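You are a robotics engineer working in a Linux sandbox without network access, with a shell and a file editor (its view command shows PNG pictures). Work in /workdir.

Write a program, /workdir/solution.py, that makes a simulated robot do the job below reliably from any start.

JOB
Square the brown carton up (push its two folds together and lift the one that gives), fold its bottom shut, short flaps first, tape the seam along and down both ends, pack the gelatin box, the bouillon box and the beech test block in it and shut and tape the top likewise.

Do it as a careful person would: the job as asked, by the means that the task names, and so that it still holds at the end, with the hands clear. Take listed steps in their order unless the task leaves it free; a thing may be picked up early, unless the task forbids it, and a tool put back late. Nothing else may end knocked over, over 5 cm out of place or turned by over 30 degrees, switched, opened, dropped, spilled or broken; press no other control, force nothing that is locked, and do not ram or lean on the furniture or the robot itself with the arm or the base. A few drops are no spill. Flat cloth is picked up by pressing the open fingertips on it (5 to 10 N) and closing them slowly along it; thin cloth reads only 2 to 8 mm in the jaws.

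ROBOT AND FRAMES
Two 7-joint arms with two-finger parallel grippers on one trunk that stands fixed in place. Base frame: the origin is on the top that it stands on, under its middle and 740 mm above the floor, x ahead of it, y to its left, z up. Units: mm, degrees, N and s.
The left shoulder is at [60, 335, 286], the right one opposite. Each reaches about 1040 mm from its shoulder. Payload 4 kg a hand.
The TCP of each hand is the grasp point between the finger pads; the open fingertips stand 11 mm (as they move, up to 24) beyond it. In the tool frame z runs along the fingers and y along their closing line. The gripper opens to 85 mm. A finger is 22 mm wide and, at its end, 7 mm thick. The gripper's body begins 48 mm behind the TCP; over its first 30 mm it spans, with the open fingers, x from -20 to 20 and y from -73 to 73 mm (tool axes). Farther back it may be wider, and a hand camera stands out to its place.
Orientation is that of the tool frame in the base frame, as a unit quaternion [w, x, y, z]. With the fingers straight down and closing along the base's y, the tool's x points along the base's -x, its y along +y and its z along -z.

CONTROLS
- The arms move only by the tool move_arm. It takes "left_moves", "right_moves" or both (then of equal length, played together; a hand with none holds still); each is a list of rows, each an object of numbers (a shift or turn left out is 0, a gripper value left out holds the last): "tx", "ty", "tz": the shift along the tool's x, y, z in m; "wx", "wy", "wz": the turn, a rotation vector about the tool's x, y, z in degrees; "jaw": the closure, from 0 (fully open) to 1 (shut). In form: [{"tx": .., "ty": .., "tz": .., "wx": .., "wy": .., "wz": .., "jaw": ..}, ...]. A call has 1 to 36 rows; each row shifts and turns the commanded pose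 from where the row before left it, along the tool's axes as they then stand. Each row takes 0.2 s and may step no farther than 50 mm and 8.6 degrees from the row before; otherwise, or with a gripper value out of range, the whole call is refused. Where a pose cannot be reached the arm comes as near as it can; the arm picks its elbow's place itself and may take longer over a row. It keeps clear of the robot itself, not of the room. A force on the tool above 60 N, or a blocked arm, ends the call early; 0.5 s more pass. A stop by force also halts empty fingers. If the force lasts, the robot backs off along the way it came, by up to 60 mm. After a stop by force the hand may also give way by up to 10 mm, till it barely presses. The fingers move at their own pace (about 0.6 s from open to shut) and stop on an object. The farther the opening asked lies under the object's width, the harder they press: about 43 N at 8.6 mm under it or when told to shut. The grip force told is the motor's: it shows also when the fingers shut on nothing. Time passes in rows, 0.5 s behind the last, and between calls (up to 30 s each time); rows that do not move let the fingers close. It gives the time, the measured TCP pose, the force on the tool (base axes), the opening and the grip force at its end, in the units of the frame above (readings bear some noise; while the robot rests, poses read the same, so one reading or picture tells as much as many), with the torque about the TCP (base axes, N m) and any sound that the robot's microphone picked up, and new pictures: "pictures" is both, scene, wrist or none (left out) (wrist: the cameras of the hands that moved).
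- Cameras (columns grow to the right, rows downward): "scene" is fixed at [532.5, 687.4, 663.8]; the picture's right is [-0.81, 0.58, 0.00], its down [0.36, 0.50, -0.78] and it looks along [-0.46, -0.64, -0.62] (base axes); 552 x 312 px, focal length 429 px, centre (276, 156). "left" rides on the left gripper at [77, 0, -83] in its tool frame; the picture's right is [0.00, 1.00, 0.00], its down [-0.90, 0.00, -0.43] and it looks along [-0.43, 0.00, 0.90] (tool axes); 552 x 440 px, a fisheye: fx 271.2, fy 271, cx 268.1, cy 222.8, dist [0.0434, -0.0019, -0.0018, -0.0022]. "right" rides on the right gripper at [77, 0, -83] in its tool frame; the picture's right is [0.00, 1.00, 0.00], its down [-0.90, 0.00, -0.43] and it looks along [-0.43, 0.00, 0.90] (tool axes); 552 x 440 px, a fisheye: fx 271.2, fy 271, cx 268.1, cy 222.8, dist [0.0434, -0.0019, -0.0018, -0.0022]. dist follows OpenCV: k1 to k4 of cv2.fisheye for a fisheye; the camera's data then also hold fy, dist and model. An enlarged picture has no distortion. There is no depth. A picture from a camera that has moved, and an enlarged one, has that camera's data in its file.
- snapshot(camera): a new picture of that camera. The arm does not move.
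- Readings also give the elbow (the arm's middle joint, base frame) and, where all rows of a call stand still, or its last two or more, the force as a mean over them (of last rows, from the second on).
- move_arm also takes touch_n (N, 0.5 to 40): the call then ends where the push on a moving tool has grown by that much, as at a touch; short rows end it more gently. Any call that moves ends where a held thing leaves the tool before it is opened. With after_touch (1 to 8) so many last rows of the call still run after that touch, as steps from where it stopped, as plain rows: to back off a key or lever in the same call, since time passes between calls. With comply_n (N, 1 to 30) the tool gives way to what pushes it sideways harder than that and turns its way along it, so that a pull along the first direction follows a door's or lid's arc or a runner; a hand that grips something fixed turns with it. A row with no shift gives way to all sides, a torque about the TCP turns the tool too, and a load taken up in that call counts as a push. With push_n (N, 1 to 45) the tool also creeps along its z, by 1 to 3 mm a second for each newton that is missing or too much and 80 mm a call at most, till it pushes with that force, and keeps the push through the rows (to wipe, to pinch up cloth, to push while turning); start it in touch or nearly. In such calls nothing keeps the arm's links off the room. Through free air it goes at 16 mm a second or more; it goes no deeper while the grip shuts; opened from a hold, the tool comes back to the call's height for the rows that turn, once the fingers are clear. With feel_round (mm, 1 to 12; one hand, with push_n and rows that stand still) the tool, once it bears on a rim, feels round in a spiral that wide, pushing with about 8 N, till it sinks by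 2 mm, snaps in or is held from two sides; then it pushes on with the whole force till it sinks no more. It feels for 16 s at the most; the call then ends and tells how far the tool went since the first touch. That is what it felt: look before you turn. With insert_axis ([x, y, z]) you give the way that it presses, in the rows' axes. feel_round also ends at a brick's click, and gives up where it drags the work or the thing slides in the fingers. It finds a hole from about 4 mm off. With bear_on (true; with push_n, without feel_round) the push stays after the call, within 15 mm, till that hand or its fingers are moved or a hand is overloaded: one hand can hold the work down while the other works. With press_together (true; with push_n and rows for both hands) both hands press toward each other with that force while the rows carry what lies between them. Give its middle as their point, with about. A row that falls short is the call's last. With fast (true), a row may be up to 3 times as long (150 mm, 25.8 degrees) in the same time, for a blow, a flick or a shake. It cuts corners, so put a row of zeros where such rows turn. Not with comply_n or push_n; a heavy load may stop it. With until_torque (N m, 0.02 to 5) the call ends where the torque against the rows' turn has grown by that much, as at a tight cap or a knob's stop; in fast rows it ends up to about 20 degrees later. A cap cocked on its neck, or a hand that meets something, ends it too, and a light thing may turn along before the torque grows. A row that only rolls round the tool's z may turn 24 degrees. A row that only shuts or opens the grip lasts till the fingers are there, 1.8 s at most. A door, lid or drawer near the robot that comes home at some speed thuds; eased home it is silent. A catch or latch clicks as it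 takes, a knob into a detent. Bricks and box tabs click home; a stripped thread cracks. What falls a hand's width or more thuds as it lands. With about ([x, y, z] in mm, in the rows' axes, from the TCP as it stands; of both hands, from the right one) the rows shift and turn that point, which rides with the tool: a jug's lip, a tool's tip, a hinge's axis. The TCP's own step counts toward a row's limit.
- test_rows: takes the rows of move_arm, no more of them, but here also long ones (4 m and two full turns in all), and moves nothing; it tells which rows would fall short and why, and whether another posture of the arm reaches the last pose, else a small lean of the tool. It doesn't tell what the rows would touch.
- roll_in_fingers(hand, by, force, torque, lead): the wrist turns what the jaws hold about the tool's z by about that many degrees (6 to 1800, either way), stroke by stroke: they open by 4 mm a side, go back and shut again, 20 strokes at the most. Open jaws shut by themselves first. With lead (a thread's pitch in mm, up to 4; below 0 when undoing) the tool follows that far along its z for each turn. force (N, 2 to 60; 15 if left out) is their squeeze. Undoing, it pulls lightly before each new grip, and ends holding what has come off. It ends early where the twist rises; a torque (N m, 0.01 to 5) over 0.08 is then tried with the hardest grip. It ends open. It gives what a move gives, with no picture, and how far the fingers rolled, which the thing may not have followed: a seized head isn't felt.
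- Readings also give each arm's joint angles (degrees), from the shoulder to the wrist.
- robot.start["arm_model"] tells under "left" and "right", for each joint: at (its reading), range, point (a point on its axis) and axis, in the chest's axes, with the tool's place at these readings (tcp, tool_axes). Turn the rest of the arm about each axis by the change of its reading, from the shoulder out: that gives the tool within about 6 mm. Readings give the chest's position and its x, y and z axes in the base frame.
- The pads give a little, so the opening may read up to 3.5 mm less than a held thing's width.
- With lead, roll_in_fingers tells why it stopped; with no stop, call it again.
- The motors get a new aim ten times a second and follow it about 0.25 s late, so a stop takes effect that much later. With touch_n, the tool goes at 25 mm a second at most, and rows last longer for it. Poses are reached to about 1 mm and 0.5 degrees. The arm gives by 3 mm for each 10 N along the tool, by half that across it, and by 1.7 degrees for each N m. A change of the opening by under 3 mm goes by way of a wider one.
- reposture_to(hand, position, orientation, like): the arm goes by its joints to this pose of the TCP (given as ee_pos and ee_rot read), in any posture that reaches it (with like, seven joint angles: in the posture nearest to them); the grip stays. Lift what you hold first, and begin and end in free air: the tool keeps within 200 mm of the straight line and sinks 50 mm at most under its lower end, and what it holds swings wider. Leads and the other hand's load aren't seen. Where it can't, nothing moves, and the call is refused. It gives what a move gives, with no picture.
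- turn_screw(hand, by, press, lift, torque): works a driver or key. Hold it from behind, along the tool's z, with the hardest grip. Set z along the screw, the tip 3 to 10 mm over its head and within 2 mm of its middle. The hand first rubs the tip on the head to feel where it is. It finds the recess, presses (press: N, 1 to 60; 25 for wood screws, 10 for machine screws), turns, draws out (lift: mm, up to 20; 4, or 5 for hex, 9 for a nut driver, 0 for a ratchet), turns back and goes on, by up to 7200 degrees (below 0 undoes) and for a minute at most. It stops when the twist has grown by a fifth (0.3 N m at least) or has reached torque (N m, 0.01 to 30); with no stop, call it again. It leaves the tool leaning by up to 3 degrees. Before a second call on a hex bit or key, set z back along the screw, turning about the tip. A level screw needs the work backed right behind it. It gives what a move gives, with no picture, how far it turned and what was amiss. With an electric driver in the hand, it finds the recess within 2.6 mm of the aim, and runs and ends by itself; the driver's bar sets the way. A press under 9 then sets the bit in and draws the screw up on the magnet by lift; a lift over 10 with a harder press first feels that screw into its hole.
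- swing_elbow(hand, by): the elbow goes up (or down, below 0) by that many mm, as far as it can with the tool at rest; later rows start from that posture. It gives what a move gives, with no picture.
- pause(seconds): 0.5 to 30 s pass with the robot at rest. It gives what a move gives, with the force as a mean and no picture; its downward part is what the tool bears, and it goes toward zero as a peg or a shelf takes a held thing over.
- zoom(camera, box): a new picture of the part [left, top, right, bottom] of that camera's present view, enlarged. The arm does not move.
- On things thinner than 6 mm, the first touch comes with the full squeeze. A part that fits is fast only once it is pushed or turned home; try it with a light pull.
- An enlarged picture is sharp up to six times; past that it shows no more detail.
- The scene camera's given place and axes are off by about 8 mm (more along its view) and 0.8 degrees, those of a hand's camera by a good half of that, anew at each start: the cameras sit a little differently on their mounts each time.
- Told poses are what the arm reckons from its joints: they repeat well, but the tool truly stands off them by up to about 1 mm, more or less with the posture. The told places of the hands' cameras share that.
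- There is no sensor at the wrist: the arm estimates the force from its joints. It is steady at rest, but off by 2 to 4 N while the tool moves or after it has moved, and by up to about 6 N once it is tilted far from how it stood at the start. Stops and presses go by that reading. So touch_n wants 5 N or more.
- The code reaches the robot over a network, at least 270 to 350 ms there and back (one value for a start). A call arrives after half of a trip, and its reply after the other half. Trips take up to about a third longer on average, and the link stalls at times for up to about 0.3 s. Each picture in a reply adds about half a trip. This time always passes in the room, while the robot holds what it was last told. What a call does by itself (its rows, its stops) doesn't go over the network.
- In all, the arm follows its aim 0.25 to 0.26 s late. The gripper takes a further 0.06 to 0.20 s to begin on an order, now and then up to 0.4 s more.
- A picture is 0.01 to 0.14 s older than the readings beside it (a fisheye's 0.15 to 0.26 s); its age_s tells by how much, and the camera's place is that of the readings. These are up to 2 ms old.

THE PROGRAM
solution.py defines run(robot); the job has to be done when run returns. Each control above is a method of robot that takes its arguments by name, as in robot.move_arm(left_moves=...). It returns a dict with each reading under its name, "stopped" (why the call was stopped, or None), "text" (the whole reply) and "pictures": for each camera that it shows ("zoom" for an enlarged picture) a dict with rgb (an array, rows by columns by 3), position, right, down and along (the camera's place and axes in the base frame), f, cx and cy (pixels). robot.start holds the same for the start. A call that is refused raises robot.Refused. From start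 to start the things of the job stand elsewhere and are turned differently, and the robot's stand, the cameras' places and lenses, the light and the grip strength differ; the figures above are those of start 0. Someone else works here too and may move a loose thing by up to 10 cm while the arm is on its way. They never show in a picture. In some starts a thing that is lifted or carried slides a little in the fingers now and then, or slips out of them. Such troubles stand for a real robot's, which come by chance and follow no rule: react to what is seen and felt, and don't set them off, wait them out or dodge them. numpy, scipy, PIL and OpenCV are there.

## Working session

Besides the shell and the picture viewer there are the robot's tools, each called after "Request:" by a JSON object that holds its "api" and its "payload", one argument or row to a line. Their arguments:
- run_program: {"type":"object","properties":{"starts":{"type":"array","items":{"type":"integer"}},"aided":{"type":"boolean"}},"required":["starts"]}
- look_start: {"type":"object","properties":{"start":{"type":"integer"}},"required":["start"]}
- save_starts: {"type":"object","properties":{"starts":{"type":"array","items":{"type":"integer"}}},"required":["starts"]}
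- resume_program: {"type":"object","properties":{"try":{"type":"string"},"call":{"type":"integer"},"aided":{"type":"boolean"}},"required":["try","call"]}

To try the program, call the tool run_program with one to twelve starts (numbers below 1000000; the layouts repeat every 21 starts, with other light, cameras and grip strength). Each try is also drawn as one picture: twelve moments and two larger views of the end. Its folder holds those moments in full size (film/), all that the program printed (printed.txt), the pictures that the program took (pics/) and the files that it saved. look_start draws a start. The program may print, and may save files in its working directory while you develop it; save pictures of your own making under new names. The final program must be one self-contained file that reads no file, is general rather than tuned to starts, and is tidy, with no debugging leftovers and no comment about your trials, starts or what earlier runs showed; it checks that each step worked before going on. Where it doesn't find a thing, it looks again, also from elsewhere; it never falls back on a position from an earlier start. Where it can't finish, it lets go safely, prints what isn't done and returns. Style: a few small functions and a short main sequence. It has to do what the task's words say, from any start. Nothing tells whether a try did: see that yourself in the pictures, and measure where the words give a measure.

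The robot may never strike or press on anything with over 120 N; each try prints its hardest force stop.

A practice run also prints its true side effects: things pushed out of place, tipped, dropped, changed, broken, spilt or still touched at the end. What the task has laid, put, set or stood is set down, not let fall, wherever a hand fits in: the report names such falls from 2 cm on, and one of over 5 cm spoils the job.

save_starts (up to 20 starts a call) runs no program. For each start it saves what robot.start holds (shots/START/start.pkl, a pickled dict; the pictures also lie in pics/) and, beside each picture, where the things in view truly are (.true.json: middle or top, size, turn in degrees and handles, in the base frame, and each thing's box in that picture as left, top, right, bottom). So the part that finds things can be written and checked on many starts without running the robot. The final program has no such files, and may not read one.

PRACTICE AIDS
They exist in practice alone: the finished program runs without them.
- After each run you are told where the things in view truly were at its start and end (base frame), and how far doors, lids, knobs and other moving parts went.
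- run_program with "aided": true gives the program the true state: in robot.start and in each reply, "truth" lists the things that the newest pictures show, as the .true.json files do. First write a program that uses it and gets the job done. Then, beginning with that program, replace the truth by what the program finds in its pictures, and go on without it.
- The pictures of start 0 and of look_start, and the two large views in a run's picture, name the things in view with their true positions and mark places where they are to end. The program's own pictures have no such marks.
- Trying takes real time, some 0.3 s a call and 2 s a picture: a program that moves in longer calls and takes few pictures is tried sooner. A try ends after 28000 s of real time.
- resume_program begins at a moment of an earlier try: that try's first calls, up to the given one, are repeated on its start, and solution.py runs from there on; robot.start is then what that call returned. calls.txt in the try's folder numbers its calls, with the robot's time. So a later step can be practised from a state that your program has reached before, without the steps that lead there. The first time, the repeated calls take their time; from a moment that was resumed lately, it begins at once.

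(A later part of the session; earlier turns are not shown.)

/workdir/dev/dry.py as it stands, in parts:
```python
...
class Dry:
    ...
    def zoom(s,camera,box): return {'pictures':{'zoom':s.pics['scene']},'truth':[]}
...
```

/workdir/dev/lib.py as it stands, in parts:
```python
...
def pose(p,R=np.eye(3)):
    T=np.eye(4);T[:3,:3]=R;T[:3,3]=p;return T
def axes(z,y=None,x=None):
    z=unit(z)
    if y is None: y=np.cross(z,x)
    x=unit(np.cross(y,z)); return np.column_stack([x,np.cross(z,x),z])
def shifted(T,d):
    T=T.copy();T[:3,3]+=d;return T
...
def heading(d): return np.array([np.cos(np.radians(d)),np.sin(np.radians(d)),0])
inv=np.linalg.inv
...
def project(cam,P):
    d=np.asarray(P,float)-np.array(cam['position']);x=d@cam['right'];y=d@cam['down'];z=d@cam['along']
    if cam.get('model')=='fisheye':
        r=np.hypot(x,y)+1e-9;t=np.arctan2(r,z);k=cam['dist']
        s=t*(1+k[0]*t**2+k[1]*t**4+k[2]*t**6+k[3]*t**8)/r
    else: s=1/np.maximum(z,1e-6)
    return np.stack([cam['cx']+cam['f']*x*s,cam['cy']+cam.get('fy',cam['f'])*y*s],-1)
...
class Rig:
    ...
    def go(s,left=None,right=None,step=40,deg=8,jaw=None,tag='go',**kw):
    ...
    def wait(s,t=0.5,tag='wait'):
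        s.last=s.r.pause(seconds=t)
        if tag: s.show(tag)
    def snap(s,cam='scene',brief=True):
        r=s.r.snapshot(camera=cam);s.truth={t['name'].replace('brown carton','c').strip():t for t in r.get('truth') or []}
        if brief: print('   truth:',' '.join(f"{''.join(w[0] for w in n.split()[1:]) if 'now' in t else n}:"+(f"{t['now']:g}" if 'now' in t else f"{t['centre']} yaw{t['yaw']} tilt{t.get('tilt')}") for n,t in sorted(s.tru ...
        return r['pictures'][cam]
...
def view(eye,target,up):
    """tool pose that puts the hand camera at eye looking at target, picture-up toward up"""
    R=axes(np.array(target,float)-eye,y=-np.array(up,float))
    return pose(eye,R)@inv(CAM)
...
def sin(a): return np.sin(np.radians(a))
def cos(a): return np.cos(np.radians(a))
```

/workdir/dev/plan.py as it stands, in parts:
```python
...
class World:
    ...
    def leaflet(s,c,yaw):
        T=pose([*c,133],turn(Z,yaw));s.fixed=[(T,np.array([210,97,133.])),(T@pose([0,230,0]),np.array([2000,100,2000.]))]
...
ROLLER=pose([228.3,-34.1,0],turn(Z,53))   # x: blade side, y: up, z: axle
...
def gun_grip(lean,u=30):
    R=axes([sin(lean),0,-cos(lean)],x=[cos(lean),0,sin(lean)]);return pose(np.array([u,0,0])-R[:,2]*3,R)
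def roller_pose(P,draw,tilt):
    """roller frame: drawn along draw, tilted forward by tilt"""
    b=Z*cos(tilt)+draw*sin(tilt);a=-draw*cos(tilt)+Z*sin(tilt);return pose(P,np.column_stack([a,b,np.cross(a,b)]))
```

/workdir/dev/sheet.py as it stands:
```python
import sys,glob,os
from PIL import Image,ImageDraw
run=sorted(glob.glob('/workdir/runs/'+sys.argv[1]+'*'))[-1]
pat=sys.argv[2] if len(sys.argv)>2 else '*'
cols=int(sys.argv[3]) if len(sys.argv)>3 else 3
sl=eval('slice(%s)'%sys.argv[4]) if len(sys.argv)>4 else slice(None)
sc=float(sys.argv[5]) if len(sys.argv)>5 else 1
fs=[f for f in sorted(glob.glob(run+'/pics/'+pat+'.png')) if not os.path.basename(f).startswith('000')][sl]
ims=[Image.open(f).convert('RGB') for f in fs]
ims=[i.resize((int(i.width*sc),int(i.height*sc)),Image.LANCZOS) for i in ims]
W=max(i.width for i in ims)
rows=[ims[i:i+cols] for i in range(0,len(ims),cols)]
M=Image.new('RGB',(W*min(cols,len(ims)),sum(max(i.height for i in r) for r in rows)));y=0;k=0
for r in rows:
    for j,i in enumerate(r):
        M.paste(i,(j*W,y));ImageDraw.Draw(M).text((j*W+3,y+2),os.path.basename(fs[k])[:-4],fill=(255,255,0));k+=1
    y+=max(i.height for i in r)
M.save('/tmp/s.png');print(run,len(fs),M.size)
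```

View /tmp/s.png

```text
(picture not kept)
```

```bash
cd /workdir; cat > solution.py <<'E'
import sys,os
sys.path.insert(0,'/workdir/dev')
from plan import *
def run(robot):
    g=Rig(robot,'020')
    H=gun_grip(45)
    d=heading(-20);P=np.array([120,120,0.])
    tool=lambda s,z,tilt:roller_pose(P+s*d+z*Z,d,tilt)@inv(ROLLER)@H
    pic=g.snap('right')
    def look(s):
        r=g.r.zoom(camera='right',box=box(pic,P+s*d+30*Z,80))
        for t in r.get('truth') or []:
            if 'tape' in t['name'] or 'strip' in t['name']: print('   ',t)
    def box(pic,P,half):
        u,v=project(pic,P);return [int(u-half),int(v-half),int(u+half),int(v+half)]
    for z in (26,23,20):
        g.go(left=tool(-20,z,0),step=2);print(g.last['left_ft_torque'])
    look(-20)
    T=g.aim['left']
    for s in (10,30,60):
        g.go(left=shifted(T,s*d),step=4);print(g.last['left_ft_torque'])
    look(10);g.snap('left')
E
python3 dev/dry.py 020:23 | cut -c1-200 | tail -3
```

```text
go t=66 l p=[246.1  76.4 200.6] err=[ 0. -0.  0.],0.0 F=[ 1.5  1.2 -0.8] w=22.0 q=[-18  43 -47 114 -22  63 -98] 
[0.28, -0.16, 0.12]
   truth: 
```

Request:
{"api": "resume_program", "payload": {
  "try": "020_start12",
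  "call": 23,
  "aided": true
}}

```text
start 12: the program ran to its end; ended at 69 s after 10 calls; force stops 0; side effects: loan tape gun is still touched; picture: runs/021_start12/film.png
truly, at the start (base frame, mm): brown carton middle [99.0, 123.0, 2.0], turned 123.0 degrees; gelatin box middle [85.0, -157.0, 15.0], turned 148.0 degrees; brown carton inside top [137.0, 147.0, 79.0], turned 123.0 degrees; bouillon box middle [300.0, -28.0, 16.0], turned 61.0 degrees; beech test block middle [194.0, -123.0, 18.0], turned 129.0 degrees; brown carton left bottom flap middle [190.0, 140.0, 8.0], turned to 0.0 degrees (shut 90.0, open 0.0); brown carton front bottom flap middle [174.0, 172.0, 2.0], turned to 0.0 degrees (shut 90.0, open 0.0); brown carton left wall middle [119.0, 94.0, 8.0], turned to 2.0 degrees (shut 90.0, open 0.0); brown carton back bottom flap middle [92.0, 297.0, 11.0], turned to 0.0 degrees (shut 90.0, open 0.0)
truly, at the end (base frame, mm): brown carton middle [99.0, 123.0, 2.0], turned 123.0 degrees; gelatin box middle [85.0, -157.0, 15.0], turned 148.0 degrees; brown carton inside top [137.0, 147.0, 78.0], turned 123.0 degrees; bouillon box middle [300.0, -28.0, 16.0], turned 61.0 degrees; beech test block middle [194.0, -123.0, 18.0], turned 129.0 degrees; red tape gun middle [190.0, 92.0, 163.0], turned 162.0 degrees; brown carton left wall middle [119.0, 94.0, 8.0], turned to 2.0 degrees (shut 90.0, open 0.0); brown carton left bottom flap middle [190.0, 140.0, 8.0], turned to 0.0 degrees (shut 90.0, open 0.0); brown carton left top flap middle [48.0, 47.0, 8.0], turned to 0.0 degrees (shut 90.0, open 0.0); brown carton front bottom flap middle [174.0, 172.0, 2.0], turned to 0.1 degrees (shut 90.0, open 0.0); brown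 carton front top flap middle [25.0, 74.0, 2.0], turned to 0.0 degrees (shut 90.0, open 0.0); brown carton back bottom flap middle [92.0, 297.0, 11.0], turned to 0.0 degrees (shut 90.0, open 0.0); brown carton back wall middle [17.0, 248.0, 11.0], turned to 178.0 degrees (shut 90.0, open 0.0); brown carton back top flap middle [-57.0, 200.0, 11.0], turned to 0.0 degrees (shut 90.0, open 0.0); carton leaflet middle [-250.0, -9.0, 133.0], turned 128.0 degrees
truly, parts that move: brown carton left bottom flap turns from 90 (shut) to 0 (open) degrees: 0 at the start, 0 to 0 on the way, 0 at the end; brown carton front bottom flap turns from 90 (shut) to 0 (open) degrees: 0 at the start, 0 to 0.1 on the way, 0.1 at the end; brown carton left wall turns from 90 (shut) to 0 (open) degrees: 2 at the start, 2 to 2 on the way, 2 at the end; brown carton back bottom flap turns from 90 (shut) to 0 (open) degrees: 0 at the start, 0 to 0 on the way, 0 at the end; brown carton left top flap turns from 90 (shut) to 0 (open) degrees: 0 at the start, 0 to 0 on the way, 0 at the end; brown carton front top flap turns from 90 (shut) to 0 (open) degrees: 0 at the start, 0 to 0 on the way, 0 at the end; brown carton back wall turns from 90 (shut) to 0 (open) degrees: 178 at the start, 178 to 178 on the way, 178 at the end; brown carton back top flap turns from 90 (shut) to 0 (open) degrees: 0 at the start, 0 to 0 on the way, 0 at the end
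   truth: c:[99.0, 123.0, 2.0] yaw123.0 tilt0 bbf:0 fbf:0 lbf:0 btf:0 ftf:0 ltf:0 bw:178 lw:2
go t=59 l p=[189.6  97.3 208.4] err=[-0.1  0.4  1.8],1.1 F=[2.8 1.5 8.5] w=22.0 q=[-23  38 -50 124 -25  60 -95]
[0.51, 0.32, 0.16]
go t=60 l p=[190.3  97.1 207. ] err=[0.6 0.2 3.4],1.6 F=[ 3.2  1.2 12.5] w=22.0 q=[-22  39 -49 124 -25  60 -95]
[0.61, 0.73, 0.27]
go t=61 l p=[190.4  97.4 205.4] err=[0.7 0.5 4.8],2.4 F=[ 3.1  1.4 15.8] w=22.0 q=[-22  40 -49 123 -24  60 -95]
[0.66, 0.94, 0.4]
    {'name': 'red tape gun', 'centre': [135.0, 112.0, 165.0], 'size': [307.0, 125.0, 58.0], 'yaw': 162.0, 'tilt': 91, 'foot_top_z': [6.0, 323.0], 'handles': [[205.0, 90.0, 225.0]]}
go t=63 l p=[197.5  94.4 203.7] err=[-1.6  0.9  3.1],2.9 F=[-0.7  2.6 12.2] w=22.0 q=[-21  40 -48 122 -24  61 -96]
[0.61, 1.05, 0.33]
go t=65 l p=[216.8  87.8 204.1] err=[-1.1  1.2  3.5],2.3 F=[ 0.4  0.8 10.2] w=22.0 q=[-20  41 -47 118 -24  62 -97]
[0.69, 0.81, 0.19]
go t=68 l p=[244.9  77.  203.6] err=[-1.2  0.6  3. ],2.1 F=[-0.9  1.2  8.6] w=22.0 q=[-17  43 -46 113 -23  65 -99]
[0.76, 0.85, 0.15]
    {'name': 'red tape gun', 'centre': [190.0, 92.0, 163.0], 'size': [307.0, 125.0, 58.0], 'yaw': 162.0, 'tilt': 91, 'foot_top_z': [5.0, 321.0], 'handles': [[260.0, 69.0, 224.0]]}
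   truth: c:[99.0, 123.0, 2.0] yaw123.0 tilt0 bbf:0 fbf:0.1 lbf:0 btf:0 ftf:0 ltf:0 bw:178 lw:2
```

```bash
cd /workdir; python3 dev/sheet.py 021 '*' 3 '-3,None' 1
```

```text
/workdir/runs/021_start12 3 (1656, 552)
```

View /tmp/s.png

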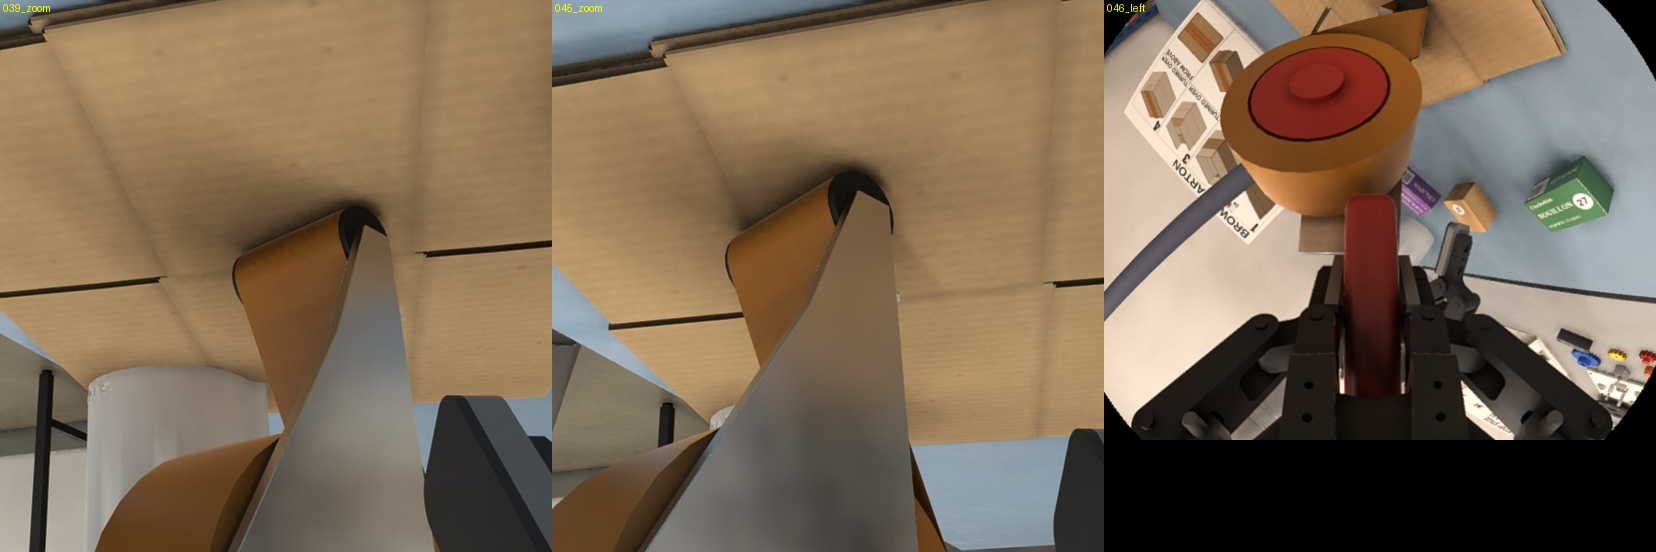

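```bash
cd /workdir; for r in 003 004 005 006 007 008 009; do echo $r $(ls runs/$r*/pics/*.png | xargs -n1 basename | tr '\n' ' '); done; python3 dev/sheet.py 005 '*' 4 '0,None' 0.7
```

```text
003 000_left.png 000_right.png 000_scene.png 001_zoom.png 002_zoom.png 003_zoom.png
004 000_left.png 000_right.png 000_scene.png 007_left.png 008_scene.png
005 007_left.png 009_left.png 010_zoom.png 013_left.png 014_zoom.png 016_left.png 017_zoom.png 020_left.png 021_zoom.png
006 000_left.png 000_right.png 000_scene.png
007 000_left.png 000_right.png 000_scene.png 003_left.png 004_zoom.png 007_zoom.png 010_zoom.png 012_zoom.png
008 000_left.png 000_right.png 000_scene.png 002_zoom.png 005_zoom.png 007_zoom.png
009 000_left.png 000_right.png 000_scene.png
/workdir/runs/005_start12 9 (1544, 1158)
```

View /tmp/s.png

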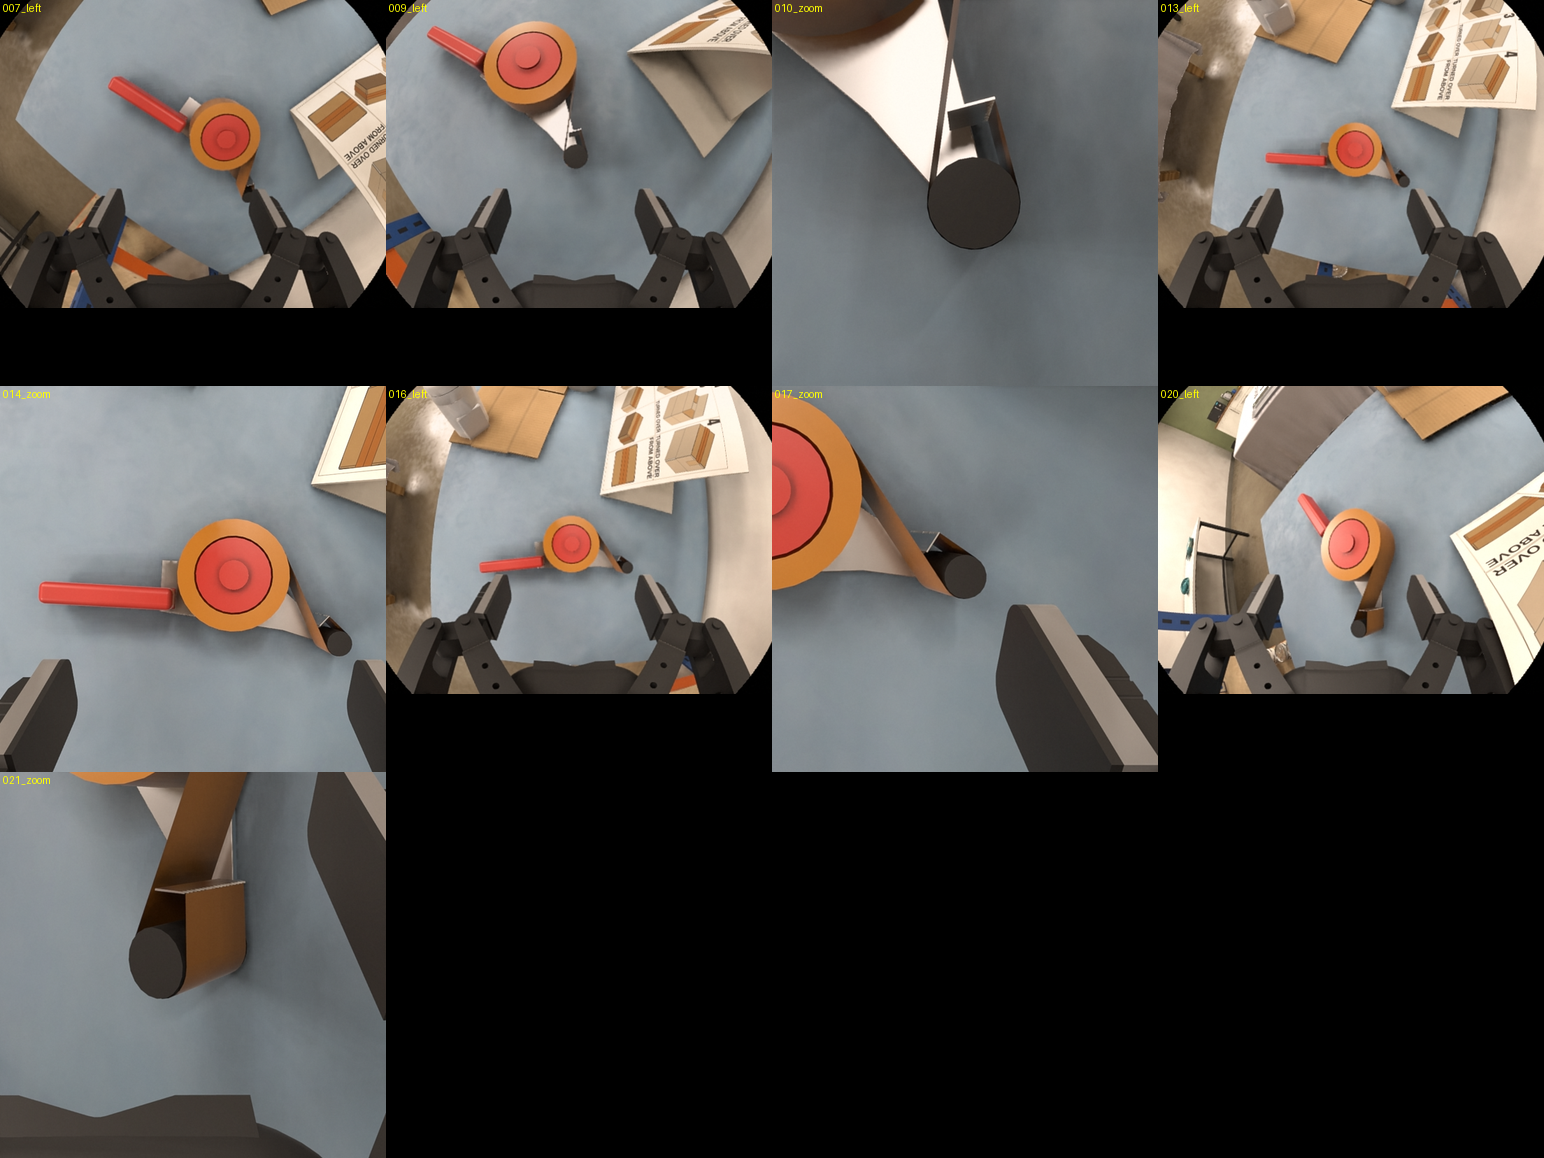

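```bash
cd /workdir; cat > solution.py <<'E'
import sys,os
sys.path.insert(0,'/workdir/dev')
from plan import *
def run(robot):
    g=Rig(robot,'020')
    H=gun_grip(45)
    d=heading(33);P=np.array([119,94,0.])
    tool=lambda s,z,tilt:roller_pose(P+s*d+z*Z,d,tilt)@inv(ROLLER)@H
    g.go(right=view([230,-130,150],P+20*Z,[0,0,-1]))
    g.go(left=tool(10,55,0))
    pic=g.snap('right')
    def look(s):
        r=g.r.zoom(camera='right',box=box(pic,P+s*d+30*Z,80))
        for t in r.get('truth') or []:
            if 'tape' in t['name'] or 'strip' in t['name']: print('   ',t)
    def box(pic,P,half):
        u,v=project(pic,P);return [int(u-half),int(v-half),int(u+half),int(v+half)]
    for z in (24,19):
        g.go(left=tool(10,z,0),step=3);print(g.last['left_ft_torque'])
    look(10)
    T=g.aim['left']
    for s in (15,35,70):
        g.go(left=shifted(T,s*d),step=4);print(g.last['left_ft_torque'])
    look(40);g.snap('left')
E
python3 dev/dry.py 020:21 | cut -c1-200 | grep go
```

```text
go t=53 r p=[181.2 -29.5 129.4] err=[ 0.7  0.7 -0.7],0.2 F=[-1.4  0.1 -0.8] w=85.2 q=[-114  -28 -130  141  106  -62  160] 
go t=55 l p=[204.6 152.5 235.6] err=[ 0.   0.4 -0. ],0.2 F=[ 1.5  0.7 -1.6] w=22.0 q=[ -88   33  -88  145  -32   42 -111] !!!! left SHORT 23
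go t=58 l p=[204.5 152.4 204.6] err=[-0.1  0.3 -0. ],0.2 F=[ 1.5  0.7 -1.6] w=22.0 q=[ -76   54  -91  145    0   30 -148] !!!! left SHORT 33
go t=59 l p=[204.5 152.4 199.6] err=[-0.1  0.3 -0. ],0.2 F=[ 1.5  0.7 -1.6] w=22.0 q=[ -75   57  -91  145    6   29 -153] !!!! left SHORT 35
go t=61 l p=[217.1 160.5 199.5] err=[-0.1  0.3 -0.1],0.2 F=[ 1.5  0.7 -1.6] w=22.0 q=[ -77   59  -91  145   10   29 -155] !!!! left SHORT 26
go t=63 l p=[233.9 171.4 199.4] err=[-0.   0.3 -0.1],0.2 F=[ 1.5  0.7 -1.6] w=22.0 q=[ -79   61  -91  145   14   28 -157] !!!! left SHORT 15
go t=65 l p=[263.2 190.4 199.3] err=[-0.   0.2 -0.3],0.2 F=[ 1.5  0.7 -1.6] w=22.0 q=[ -81   64  -91  143   18   29 -158] !!!! left SHORT 4
```

```bash
cd /workdir; sed -i 's/tool(10,55,0)/tool(10,55,18)/; s/tool(10,z,0)/tool(10,z,18)/' solution.py; python3 dev/dry.py 020:21 | cut -c1-200 | grep go
```

```text
go t=53 r p=[181.2 -29.5 129.4] err=[ 0.7  0.7 -0.7],0.2 F=[-1.4  0.1 -0.8] w=85.2 q=[-114  -28 -130  141  106  -62  160] 
go t=55 l p=[247.5 180.2 197.7] err=[-0.   0.2 -0.2],0.2 F=[ 1.5  0.7 -1.6] w=22.0 q=[-59  41 -39 141 -42  51 -87] 
go t=58 l p=[247.4 180.2 166.7] err=[-0.1  0.2 -0.2],0.2 F=[ 1.5  0.7 -1.6] w=22.0 q=[-58  48 -37 142 -42  44 -83] 
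go t=59 l p=[247.4 180.2 161.7] err=[-0.2  0.2 -0.2],0.2 F=[ 1.5  0.7 -1.6] w=22.0 q=[-58  49 -37 142 -42  43 -82] 
go t=61 l p=[260.  188.3 161.6] err=[-0.1  0.1 -0.3],0.2 F=[ 1.5  0.7 -1.6] w=22.0 q=[-57  49 -36 139 -41  46 -84] 
go t=63 l p=[276.8 199.2 161.6] err=[-0.1  0.1 -0.3],0.2 F=[ 1.5  0.7 -1.6] w=22.0 q=[-57  48 -35 135 -39  49 -86] 
go t=65 l p=[306.1 218.2 161.4] err=[-0.1  0.  -0.5],0.2 F=[ 1.5  0.7 -1.6] w=22.0 q=[-56  48 -34 129 -37  54 -90] 
```

Request:
{"api": "resume_program", "payload": {
  "try": "020_start12",
  "call": 21,
  "aided": true
}}

```text
start 12: the program ran to its end; ended at 68 s after 11 calls; force stops 0; side effects: loan tape gun is still touched; picture: runs/022_start12/film.png
truly, at the start (base frame, mm): brown carton middle [99.0, 123.0, 2.0], turned 123.0 degrees; gelatin box middle [85.0, -157.0, 15.0], turned 148.0 degrees; brown carton inside top [137.0, 147.0, 79.0], turned 123.0 degrees; bouillon box middle [300.0, -28.0, 16.0], turned 61.0 degrees; beech test block middle [194.0, -123.0, 18.0], turned 129.0 degrees; brown carton left bottom flap middle [190.0, 140.0, 8.0], turned to 0.0 degrees (shut 90.0, open 0.0); brown carton front bottom flap middle [174.0, 172.0, 2.0], turned to 0.0 degrees (shut 90.0, open 0.0); brown carton left wall middle [119.0, 94.0, 8.0], turned to 2.0 degrees (shut 90.0, open 0.0); brown carton back bottom flap middle [92.0, 297.0, 11.0], turned to 0.0 degrees (shut 90.0, open 0.0)
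truly, at the end (base frame, mm): brown carton middle [99.0, 123.0, 2.0], turned 123.0 degrees; gelatin box middle [85.0, -157.0, 15.0], turned 148.0 degrees; brown carton inside top [137.0, 147.0, 79.0], turned 123.0 degrees; bouillon box middle [300.0, -28.0, 16.0], turned 61.0 degrees; beech test block middle [194.0, -123.0, 18.0], turned 129.0 degrees; red tape gun middle [254.0, 180.0, 142.0], turned -145.0 degrees; brown carton left wall middle [119.0, 94.0, 8.0], turned to 2.0 degrees (shut 90.0, open 0.0); brown carton left top flap middle [48.0, 47.0, 8.0], turned to 0.0 degrees (shut 90.0, open 0.0); brown carton left bottom flap middle [190.0, 140.0, 8.0], turned to 0.3 degrees (shut 90.0, open 0.0); brown carton front bottom flap middle [174.0, 172.0, 2.0], turned to 0.0 degrees (shut 90.0, open 0.0); brown carton front top flap middle [25.0, 74.0, 2.0], turned to 0.0 degrees (shut 90.0, open 0.0); brown carton back bottom flap middle [92.0, 297.0, 11.0], turned to 0.0 degrees (shut 90.0, open 0.0); brown carton back wall middle [17.0, 248.0, 11.0], turned to 178.0 degrees (shut 90.0, open 0.0); brown carton back top flap middle [-57.0, 200.0, 11.0], turned to 0.0 degrees (shut 90.0, open 0.0); carton leaflet middle [-250.0, -9.0, 133.0], turned 128.0 degrees
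truly, parts that move: brown carton left bottom flap turns from 90 (shut) to 0 (open) degrees: 0 at the start, 0 to 0.3 on the way, 0.3 at the end; brown carton front bottom flap turns from 90 (shut) to 0 (open) degrees: 0 at the start, 0 to 0 on the way, 0 at the end; brown carton left wall turns from 90 (shut) to 0 (open) degrees: 2 at the start, 2 to 2 on the way, 2 at the end; brown carton back bottom flap turns from 90 (shut) to 0 (open) degrees: 0 at the start, 0 to 0 on the way, 0 at the end; brown carton left top flap turns from 90 (shut) to 0 (open) degrees: 0 at the start, 0 to 0 on the way, 0 at the end; brown carton front top flap turns from 90 (shut) to 0 (open) degrees: 0 at the start, 0 to 0 on the way, 0 at the end; brown carton back wall turns from 90 (shut) to 0 (open) degrees: 178 at the start, 178 to 178 on the way, 178 at the end; brown carton back top flap turns from 90 (shut) to 0 (open) degrees: 0 at the start, 0 to 0 on the way, 0 at the end
go t=54 r p=[180.9 -30.3 130.3] err=[ 0.4 -0.2  0.2],0.3 F=[ 0.3 -0.9  1.1] w=85.2 q=[-113  -28 -129  141  106  -62  160]
go t=56 l p=[246.9 179.8 197.8] err=[-0.6 -0.2 -0.1],0.5 F=[ 1.3  0.3 -3.8] w=22.0 q=[-59  40 -39 142 -43  50 -87]
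   truth: c:[99.0, 123.0, 2.0] yaw123.0 tilt0 bbf:0 fbf:0 lbf:0 btf:0 ftf:0 ltf:0 bw:178 lw:2
go t=59 l p=[247.3 180.2 167.7] err=[-0.2  0.2  0.8],0.8 F=[ 2.5 -0.2 -0.2] w=22.0 q=[-57  48 -36 142 -42  45 -83]
[0.22, 0.3, -0.15]
go t=60 l p=[248.  180.2 163.9] err=[0.5 0.2 2. ],1.8 F=[2.3 0.4 3.2] w=22.0 q=[-57  50 -35 141 -42  45 -82]
[-0.15, 0.77, -0.15]
    {'name': 'red tape gun', 'centre': [195.0, 140.0, 142.0], 'size': [307.0, 125.0, 58.0], 'yaw': -145.0, 'tilt': 91, 'foot_top_z': [5.0, 278.0], 'handles': [[267.0, 190.0, 178.0]]}
go t=63 l p=[260.8 188.4 163.4] err=[0.7 0.2 1.5],1.9 F=[2.1 0.  3.4] w=22.0 q=[-56  49 -34 138 -41  48 -84]
[-0.28, 0.97, -0.31]
go t=64 l p=[277.5 199.5 163.5] err=[0.6 0.4 1.6],1.7 F=[ 0.  -0.4  3.7] w=22.0 q=[-56  49 -34 135 -39  51 -87]
[-0.31, 0.84, 0.18]
go t=67 l p=[307.2 219.4 164.1] err=[1.  1.3 2.2],1.7 F=[ 1.4 -0.3  2.8] w=22.0 q=[-55  48 -32 128 -37  56 -91]
[-0.22, 0.93, -0.02]
    {'name': 'red tape gun', 'centre': [254.0, 180.0, 142.0], 'size': [307.0, 125.0, 58.0], 'yaw': -145.0, 'tilt': 91, 'foot_top_z': [5.0, 278.0], 'handles': [[327.0, 229.0, 179.0]]}
   truth: c:[99.0, 123.0, 2.0] yaw123.0 tilt0 bbf:0 fbf:0 lbf:0.3 btf:0 ftf:0 ltf:0 bw:178 lw:2
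```

```bash
cd /workdir; python3 dev/sheet.py 022 '*' 3 '-3,None' 0.8
```

```text
/workdir/runs/022_start12 3 (1323, 441)
```

View /tmp/s.png

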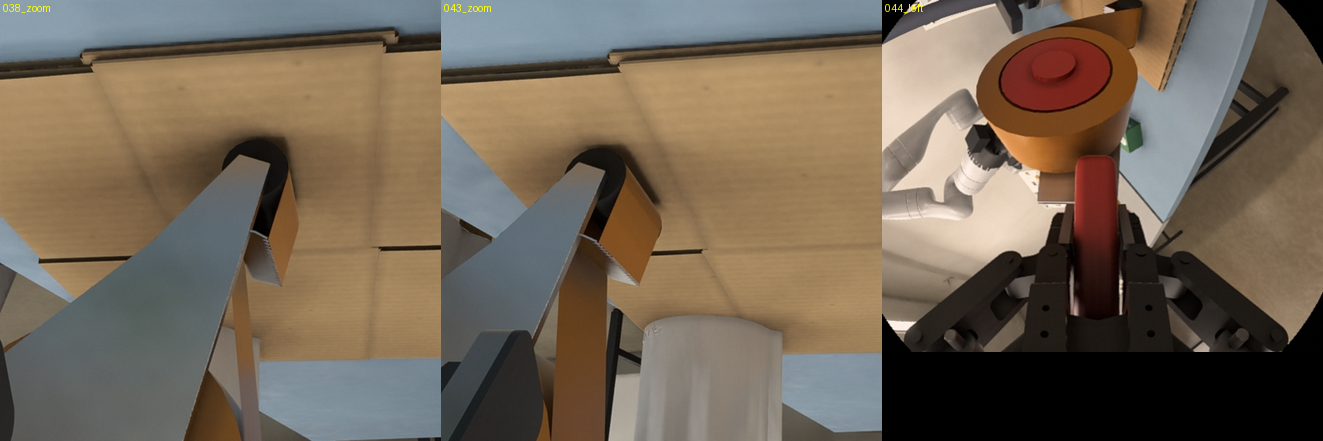

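```bash
cd /workdir; ls runs/017*/; cat runs/017*/solution.py 2>/dev/null; cut -c1-190 runs/017*/printed.txt | tail -42; cat runs/017*/calls.txt | tr '\n' ';'
```

```text
aims.pkl
calls.txt
film
film.png
pics
printed.txt
solution.py
import sys,os
sys.path.insert(0,'/workdir/dev')
from plan import *
def run(robot):
    g=Rig(robot,'016');t0=time.time();W=World(g);W.leaflet([514,-6],-89)
    c=np.array([204,-15,0.]);e=heading(-85);f=heading(5)
    def side(P,out,lean,depth,fw):
        z=-Z*cos(lean)-out*sin(lean);R=axes(z,x=out)
        R=axes(z*cos(fw)-f*sin(fw),x=R[:,0])
        return pose(P-R@[-11,0,22-depth],R)
    L=lambda a,p:side(c-(110+4*sin(a)-p)*e+(5+max(0,a-50)/3)*(Z-e*max(0,-cos(a)/sin(a))),-e,max(0,a-50)*0.7,0,32)
    fold=lambda a:c+110*e+150*(cos(a)*e+sin(a)*Z)+4*Z+4*(sin(a)*e-cos(a)*Z)
    R=lambda a,p:side(fold(a)-p*e,e,min(a/4,10),min(3+a/4,14),32)
    g.go(left=L(20,3),right=R(20,3),step=3);g.snap('right')
    def arc(a0,a1,p0,p1):
        A=list(zip(np.linspace(a0,a1,10),np.linspace(p0,p1,10)))
        g.go(left=[L(*a) for a in A],right=[R(*a) for a in A]);g.snap('right')
    arc(20,55,3,0)
    arc(55,90,0,0)
    g.go(right=shifted(g.aim['right'],60*e+20*Z),step=8);g.snap('right')
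    g.wait(5,None);g.snap('right')
    print(time.time()-t0)
go t=34 l p=[203.5 108.5  23.4] err=[-1.7  3.6 -0.3],0.7 F=[-0.7  8.4  1.7] w=0.0 q=[  33   44   -2  121  -26   44 -106]
go t=34 r p=[ 234.3 -277.9   61.8] err=[ 0.1 -3.2 -0.6],0.5 F=[ 2.3 -8.9  0.3] w=0.0 q=[-134  -54 -117  125  -40   70  -36]
   truth: c:[202.0, -13.0, 2.0] yaw-85.0 tilt0 bbf:0 fbf:0 lbf:0 rbf:-0 btf:0 ftf:0 ltf:0 rtf:-0 bw:162.8 lw:17.2 rw:17.2
go t=38 l p=[205.  112.   23.4] err=[ 0.3  1.1 -1.2],0.2 F=[-0.1  3.   0.4] w=0.0 q=[  28   44   -4  124  -28   41 -100]
go t=38 r p=[ 225.7 -225.6  128.6] err=[-0.9 -0.4 -0.7],0.3 F=[ 1.1 -1.7 -1.5] w=0.0 q=[-125  -44 -112  123  -35   80  -44]
   truth: c:[201.0, -13.0, 3.0] yaw-86.0 tilt0 bbf:0 fbf:0 lbf:0 rbf:-0 btf:0 ftf:0 ltf:0 rtf:-0 bw:126.1 lw:53.9 rw:53.9
go t=41 l p=[204.2 118.1  29.3] err=[ 0.1  0.1 -0.3],0.2 F=[ 0.9  1.  -1.1] w=0.0 q=[ -3  50 -23 133 -36  29 -67]
go t=41 r p=[ 218.2 -139.3  157.9] err=[-1.   0.9 -0.9],0.4 F=[ 0.8 -3.2 -2.1] w=0.0 q=[-112  -42 -111  117  -40   88  -59]
   truth: c:[201.0, -14.0, 14.0] yaw-86.0 tilt1 bbf:0 fbf:0 lbf:0 rbf:-0 btf:0 ftf:0 ltf:0 rtf:-0 bw:88.5 lw:91.5 rw:91.5
go t=44 r p=[ 223.7 -200.3  178.3] err=[-0.7 -0.4 -0.5],0.2 F=[ 1.6  0.3 -0.7] w=0.0 q=[-118  -38 -108  119  -32   88  -52]
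   truth: c:[202.0, -12.0, 13.0] yaw-86.0 tilt6 bbf:0 fbf:-0 lbf:0 rbf:-0 btf:0 ftf:0 ltf:0 rtf:-0 bw:120.6 lw:59.4 rw:59.4
   truth: c:[202.0, -12.0, 13.0] yaw-86.0 tilt6 bbf:0 fbf:-0 lbf:0 rbf:-0 btf:0 ftf:0 ltf:0 rtf:-0 bw:120.6 lw:59.4 rw:59.4
55.52702760696411
1 1.5 s move_arm;2 3.8 s reposture_to;3 5.8 s reposture_to;4 7.8 s reposture_to;5 13.7 s reposture_to;6 18.9 s reposture_to;7 20.8 s move_arm;8 22.6 s move_arm;9 24.6 s move_arm;10 25.0 s snapshot;11 26.8 s move_arm;12 29.2 s move_arm;13 29.5 s snapshot;14 32.1 s move_arm;15 32.4 s snapshot;16 34.2 s move_arm;17 34.6 s snapshot;18 37.5 s move_arm;19 37.9 s snapshot;20 40.9 s move_arm;21 41.2 s snapshot;22 43.8 s move_arm;23 44.1 s snapshot;24 50.1 s pause;25 50.4 s snapshot;
```

```bash
cd /workdir; cat > solution.py <<'E'
import sys,os
sys.path.insert(0,'/workdir/dev')
from plan import *
def run(robot):
    g=Rig(robot,'017');t0=time.time();W=World(g);W.leaflet([514,-6],-89)
    c=np.array([204,-15,0.]);e=heading(-85);f=heading(5)
    def side(P,out,lean,depth,fw):
        z=-Z*cos(lean)-out*sin(lean);R=axes(z,x=out)
        R=axes(z*cos(fw)-f*sin(fw),x=R[:,0])
        return pose(P-R@[-11,0,22-depth],R)
    L=lambda a,p:side(c-(110+4*sin(a)-p)*e+max(0,a-54)*0.3*f+(5+max(0,a-50)/3)*(Z-e*max(0,-cos(a)/sin(a))),-e,max(0,a-50)*0.7,0,32+max(0,a-54)*0.2)
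    fold=lambda a:c+110*e+150*(cos(a)*e+sin(a)*Z)+4*Z+4*(sin(a)*e-cos(a)*Z)
    R=lambda a,p:side(fold(a)-p*e,e,min(a/4,10),min(3+a/4,14),32)
    def arc(a0,a1,p0,p1):
        A=list(zip(np.linspace(a0,a1,10),np.linspace(p0,p1,10)))
        g.go(left=[L(*a) for a in A],right=[shifted(R(*a),e*14*max(0,-cos(a[0])/sin(a[0]))) for a in A]);g.snap('right')
    arc(55,90,0,0)
    arc(90,110,0,0)
    arc(110,128,0,0)
    g.wait(3)
    arc(128,90,0,0)
    g.go(right=shifted(g.aim['right'],120*e+20*Z),left=shifted(g.aim['left'],-20*e+20*Z),step=8);g.snap('right')
    g.wait(5,None);g.snap('right')
    print(time.time()-t0)
E
python3 dev/dry.py 017:19 | cut -c1-200 | grep go; python3 - <<'E'
import json
for n in ('scene','left','right'):
    import glob
    for f in glob.glob(f'/workdir/shots/2/pics/*{n}*.true.json'):
        d=json.load(open(f))
        for t in (d if isinstance(d,list) else d.get('things',d)):
            if 'carton' not in t['name']: print(n,t['name'],t.get('centre'),t.get('yaw'))
E
```

```text
go t=40 l p=[217.4 119.4  27.1] err=[ 0.3  1.  -1.2],0.2 F=[-0.1  3.   0.4] w=0.0 q=[  1  53 -17 124 -32  42 -69] 
go t=40 r p=[ 218.  -140.5  157.6] err=[-1.2 -0.3 -1.1],0.3 F=[ 1.1 -1.7 -1.5] w=0.0 q=[-112  -41 -111  118  -39   88  -59] 
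go t=43 l p=[223.7 130.   28.4] err=[ 0.3  1.  -1.1],0.2 F=[-0.1  3.   0.4] w=0.0 q=[-10  61 -20 121 -29  47 -56] 
go t=43 r p=[213.8 -94.3 149.8] err=[-1.3 -0.4 -1.3],0.3 F=[ 1.1 -1.7 -1.5] w=0.0 q=[-107  -44 -114  115  -45   89  -65] 
go t=46 l p=[228.8 144.8  29.7] err=[ 0.3  1.  -1.1],0.2 F=[-0.1  3.   0.4] w=0.0 q=[-17  68 -22 115 -24  55 -47] 
go t=46 r p=[210.7 -58.7 128. ] err=[-1.4 -0.5 -1.5],0.3 F=[ 1.1 -1.7 -1.5] w=0.0 q=[-105  -47 -116  112  -50   89  -68] 
go t=52 l p=[217.4 119.4  27.1] err=[ 0.3  1.  -1.2],0.2 F=[-0.1  3.   0.4] w=0.0 q=[  1  53 -17 124 -32  42 -69] 
go t=52 r p=[ 218.  -140.5  157.6] err=[-1.2 -0.3 -1.1],0.3 F=[ 1.1 -1.7 -1.5] w=0.0 q=[-112  -41 -111  118  -39   88  -59] 
go t=56 l p=[215.7 139.3  47.1] err=[ 0.3  1.  -1.1],0.2 F=[-0.1  3.   0.4] w=0.0 q=[ -1  49 -16 126 -30  45 -69] 
go t=56 r p=[ 228.7 -259.9  178.2] err=[-1.  -0.2 -0.6],0.3 F=[ 1.1 -1.7 -1.5] w=0.0 q=[-127  -37 -107  120  -26   85  -44] 
scene gelatin box [317.0, 240.0, 15.0] 72.0
scene bouillon box [62.0, 139.0, 16.0] 95.0
scene beech test block [119.0, 230.0, 18.0] 38.0
left gelatin box [317.0, 240.0, 15.0] 72.0
left bouillon box [62.0, 139.0, 16.0] 95.0
left beech test block [119.0, 230.0, 18.0] 38.0
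right gelatin box [317.0, 240.0, 15.0] 72.0
right bouillon box [62.0, 139.0, 16.0] 95.0
right beech test block [119.0, 230.0, 18.0] 38.0
```

```bash
cd /workdir; cut -c1-200 runs/018*/printed.txt | grep truth; cat > solution.py <<'E'
import sys,os
sys.path.insert(0,'/workdir/dev')
from plan import *
def run(robot):
    g=Rig(robot,'017');t0=time.time();W=World(g);W.leaflet([514,-6],-89)
    c=np.array([204,-15,0.]);e=heading(-85);f=heading(5)
    g.go(right=shifted(g.aim['right'],80*e-40*Z),step=6);g.snap('right')
    g.go(right=shifted(g.aim['right'],100*Z),left=shifted(g.aim['left'],-10*e+150*Z),step=20);g.snap('right')
    g.wait(10,None);g.snap('right');g.snap('left')
E
python3 dev/dry.py 017:19 | cut -c1-200 | grep go
```

```text
   truth: c:[202.0, -11.0, 2.0] yaw-86.0 tilt0 bbf:0 fbf:0 lbf:0 rbf:-0 btf:0 ftf:0.1 ltf:0 rtf:-0 bw:146 lw:34 rw:34
   truth: c:[202.0, -11.0, 2.0] yaw-86.0 tilt0 bbf:0 fbf:0 lbf:0 rbf:-0 btf:0 ftf:0.1 ltf:0 rtf:-0 bw:146 lw:34 rw:34
   truth: c:[202.0, -14.0, 2.0] yaw-86.0 tilt0 bbf:0 fbf:0 lbf:0 rbf:-0 btf:0 ftf:0.1 ltf:0 rtf:-0 bw:151.6 lw:28.4 rw:28.4
   truth: c:[202.0, -14.0, 2.0] yaw-86.0 tilt0 bbf:0 fbf:0 lbf:0 rbf:-0 btf:0 ftf:0.1 ltf:0 bw:151.6 lw:28.4
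   truth: c:[202.0, -14.0, 2.0] yaw-86.0 tilt0 bbf:0 fbf:0 lbf:0 rbf:-0 btf:0 ftf:0.1 ltf:0 rtf:-0 bw:151.6 lw:28.4 rw:28.4
   truth: c:[202.0, -14.0, 2.0] yaw-86.0 tilt0 bbf:0 fbf:0 lbf:0 rbf:-0 btf:0 ftf:0.1 ltf:0 rtf:-0 bw:151.6 lw:28.4 rw:28.4
go t=41 r p=[ 233.  -305.4   88.9] err=[-0.7 -0.6 -0.4],0.3 F=[ 1.1 -1.7 -1.5] w=0.0 q=[-141  -50 -115  125  -35   72  -29] 
go t=44 l p=[203.8 121.5 173.4] err=[-0.   0.6 -1.2],0.2 F=[-0.1  3.   0.4] w=0.0 q=[  29   21   -1  119  -22   67 -111] 
go t=44 r p=[ 232.7 -305.   188.9] err=[-0.9 -0.2 -0.4],0.3 F=[ 1.1 -1.7 -1.5] w=0.0 q=[-133  -38 -105  119  -22   85  -37] 
```

Request:
{"api": "resume_program", "payload": {
  "try": "017_start2",
  "call": 19,
  "aided": true
}}

```text
start 2: the program ran to its end; ended at 57 s after 7 calls; force stops 0; side effects: none; picture: runs/023_start2/film.png
truly, at the start (base frame, mm): brown carton middle [164.0, -35.0, 2.0], turned -85.0 degrees; gelatin box middle [317.0, 240.0, 15.0], turned 72.0 degrees; brown carton inside top [120.0, -39.0, 79.0], turned -85.0 degrees; bouillon box middle [62.0, 139.0, 16.0], turned 95.0 degrees; beech test block middle [119.0, 230.0, 18.0], turned 38.0 degrees; carton leaflet middle [514.0, -6.0, 133.0], turned -89.0 degrees; brown carton front top flap middle [253.0, -27.0, 2.0], turned to 0.0 degrees (shut 90.0, open 0.0); brown carton left top flap middle [246.0, 8.0, 8.0], turned to 0.0 degrees (shut 90.0, open 0.0); brown carton back top flap middle [266.0, -176.0, 11.0], turned to 0.0 degrees (shut 90.0, open 0.0); brown carton left wall middle [161.0, 0.0, 8.0], turned to 2.0 degrees (shut 90.0, open 0.0); brown carton back wall middle [177.0, -184.0, 11.0], turned to 178.0 degrees (shut 90.0, open 0.0); brown carton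 left bottom flap middle [76.0, -8.0, 8.0], turned to 0.0 degrees (shut 90.0, open 0.0)
truly, at the end (base frame, mm): brown carton middle [202.0, -13.0, 2.0], turned -86.0 degrees; gelatin box middle [317.0, 240.0, 15.0], turned 72.0 degrees; brown carton inside top [158.0, -17.0, 79.0], turned -86.0 degrees; bouillon box middle [62.0, 139.0, 16.0], turned 95.0 degrees; beech test block middle [119.0, 230.0, 18.0], turned 38.0 degrees; brown carton left wall middle [199.0, 25.0, 27.0], turned to 16.5 degrees (shut 90.0, open 0.0); brown carton left top flap middle [284.0, 31.0, 27.0], turned to 0.0 degrees (shut 90.0, open 0.0); brown carton right wall middle [215.0, -195.0, 23.0], turned to 16.5 degrees (shut 90.0, open 0.0); brown carton left bottom flap middle [114.0, 19.0, 27.0], turned to 0.0 degrees (shut 90.0, open 0.0); brown carton back wall middle [213.0, -157.0, 48.0], turned to 163.5 degrees (shut 90.0, open 0.0); brown carton right top flap middle [300.0, -189.0, 23.0], turned to -0.0 degrees (shut 90.0, open 0.0); brown carton right bottom flap middle [131.0, -201.0, 23.0], turned to -0.0 degrees (shut 90.0, open 0.0); brown carton back top flap middle [301.0, -150.0, 48.0], turned to 0.0 degrees (shut 90.0, open 0.0); brown carton back bottom flap middle [124.0, -163.0, 48.0], turned to 0.0 degrees (shut 90.0, open 0.0); brown carton front top flap middle [291.0, -7.0, 2.0], turned to 0.0 degrees (shut 90.0, open 0.0); brown carton front bottom flap middle [113.0, -20.0, 2.0], turned to 0.0 degrees (shut 90.0, open 0.0)
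truly, parts that move: brown carton front top flap turns from 90 (shut) to 0 (open) degrees: 0 at the start, 0 to 0 on the way, 0 at the end; brown carton left top flap turns from 90 (shut) to 0 (open) degrees: 0 at the start, 0 to 0 on the way, 0 at the end; brown carton back top flap turns from 90 (shut) to 0 (open) degrees: 0 at the start, 0 to 0 on the way, 0 at the end; brown carton left wall turns from 90 (shut) to 0 (open) degrees: 2 at the start, 2 to 53.9 on the way, 16.5 at the end; brown carton back wall turns from 90 (shut) to 0 (open) degrees: 178 at the start, 126.1 to 178 on the way, 163.5 at the end; brown carton left bottom flap turns from 90 (shut) to 0 (open) degrees: 0 at the start, 0 to 0 on the way, 0 at the end; brown carton right wall turns from 90 (shut) to 0 (open) degrees: 19.5 at the start, 16.5 to 53.9 on the way, 16.5 at the end; brown carton right top flap turns from 90 (shut) to 0 (open) degrees: -0 at the start, -0 to -0 on the way, -0 at the end
go t=42 r p=[ 232.9 -304.3   88.9] err=[-0.7  0.5 -0.4],0.2 F=[ 1.1  0.7 -3. ] w=0.0 q=[-141  -50 -115  125  -35   72  -29]
   truth: c:[202.0, -13.0, 2.0] yaw-86.0 tilt0 bbf:0 fbf:0 lbf:0 rbf:-0 btf:0 ftf:0 ltf:0 rtf:-0 bw:163.5 lw:16.5 rw:16.5
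go t=45 l p=[203.6 120.3 174.6] err=[-0.2 -0.6 -0. ],0.3 F=[ 0.7 -0.4  0.9] w=0.0 q=[  28   21   -2  119  -21   66 -112]
go t=45 r p=[ 232.8 -304.2  188.6] err=[-0.8  0.6 -0.7],0.3 F=[ 0.8  0.9 -2.4] w=0.0 q=[-133  -38 -104  119  -23   85  -37]
   truth: c:[202.0, -13.0, 2.0] yaw-86.0 tilt0 bbf:0 fbf:0 lbf:0 rbf:-0 btf:0 ftf:0 ltf:0 rtf:-0 bw:163.5 lw:16.5 rw:16.5
   truth: c:[202.0, -13.0, 2.0] yaw-86.0 tilt0 bbf:0 fbf:0 lbf:0 rbf:-0 btf:0 ftf:0 ltf:0 rtf:-0 bw:163.5 lw:16.5 rw:16.5
   truth: c:[202.0, -13.0, 2.0] yaw-86.0 tilt0 bbf:0 fbf:0 lbf:0 rbf:-0 btf:0 ftf:0 ltf:0 rtf:-0 bw:163.5 lw:16.5 rw:16.5
```

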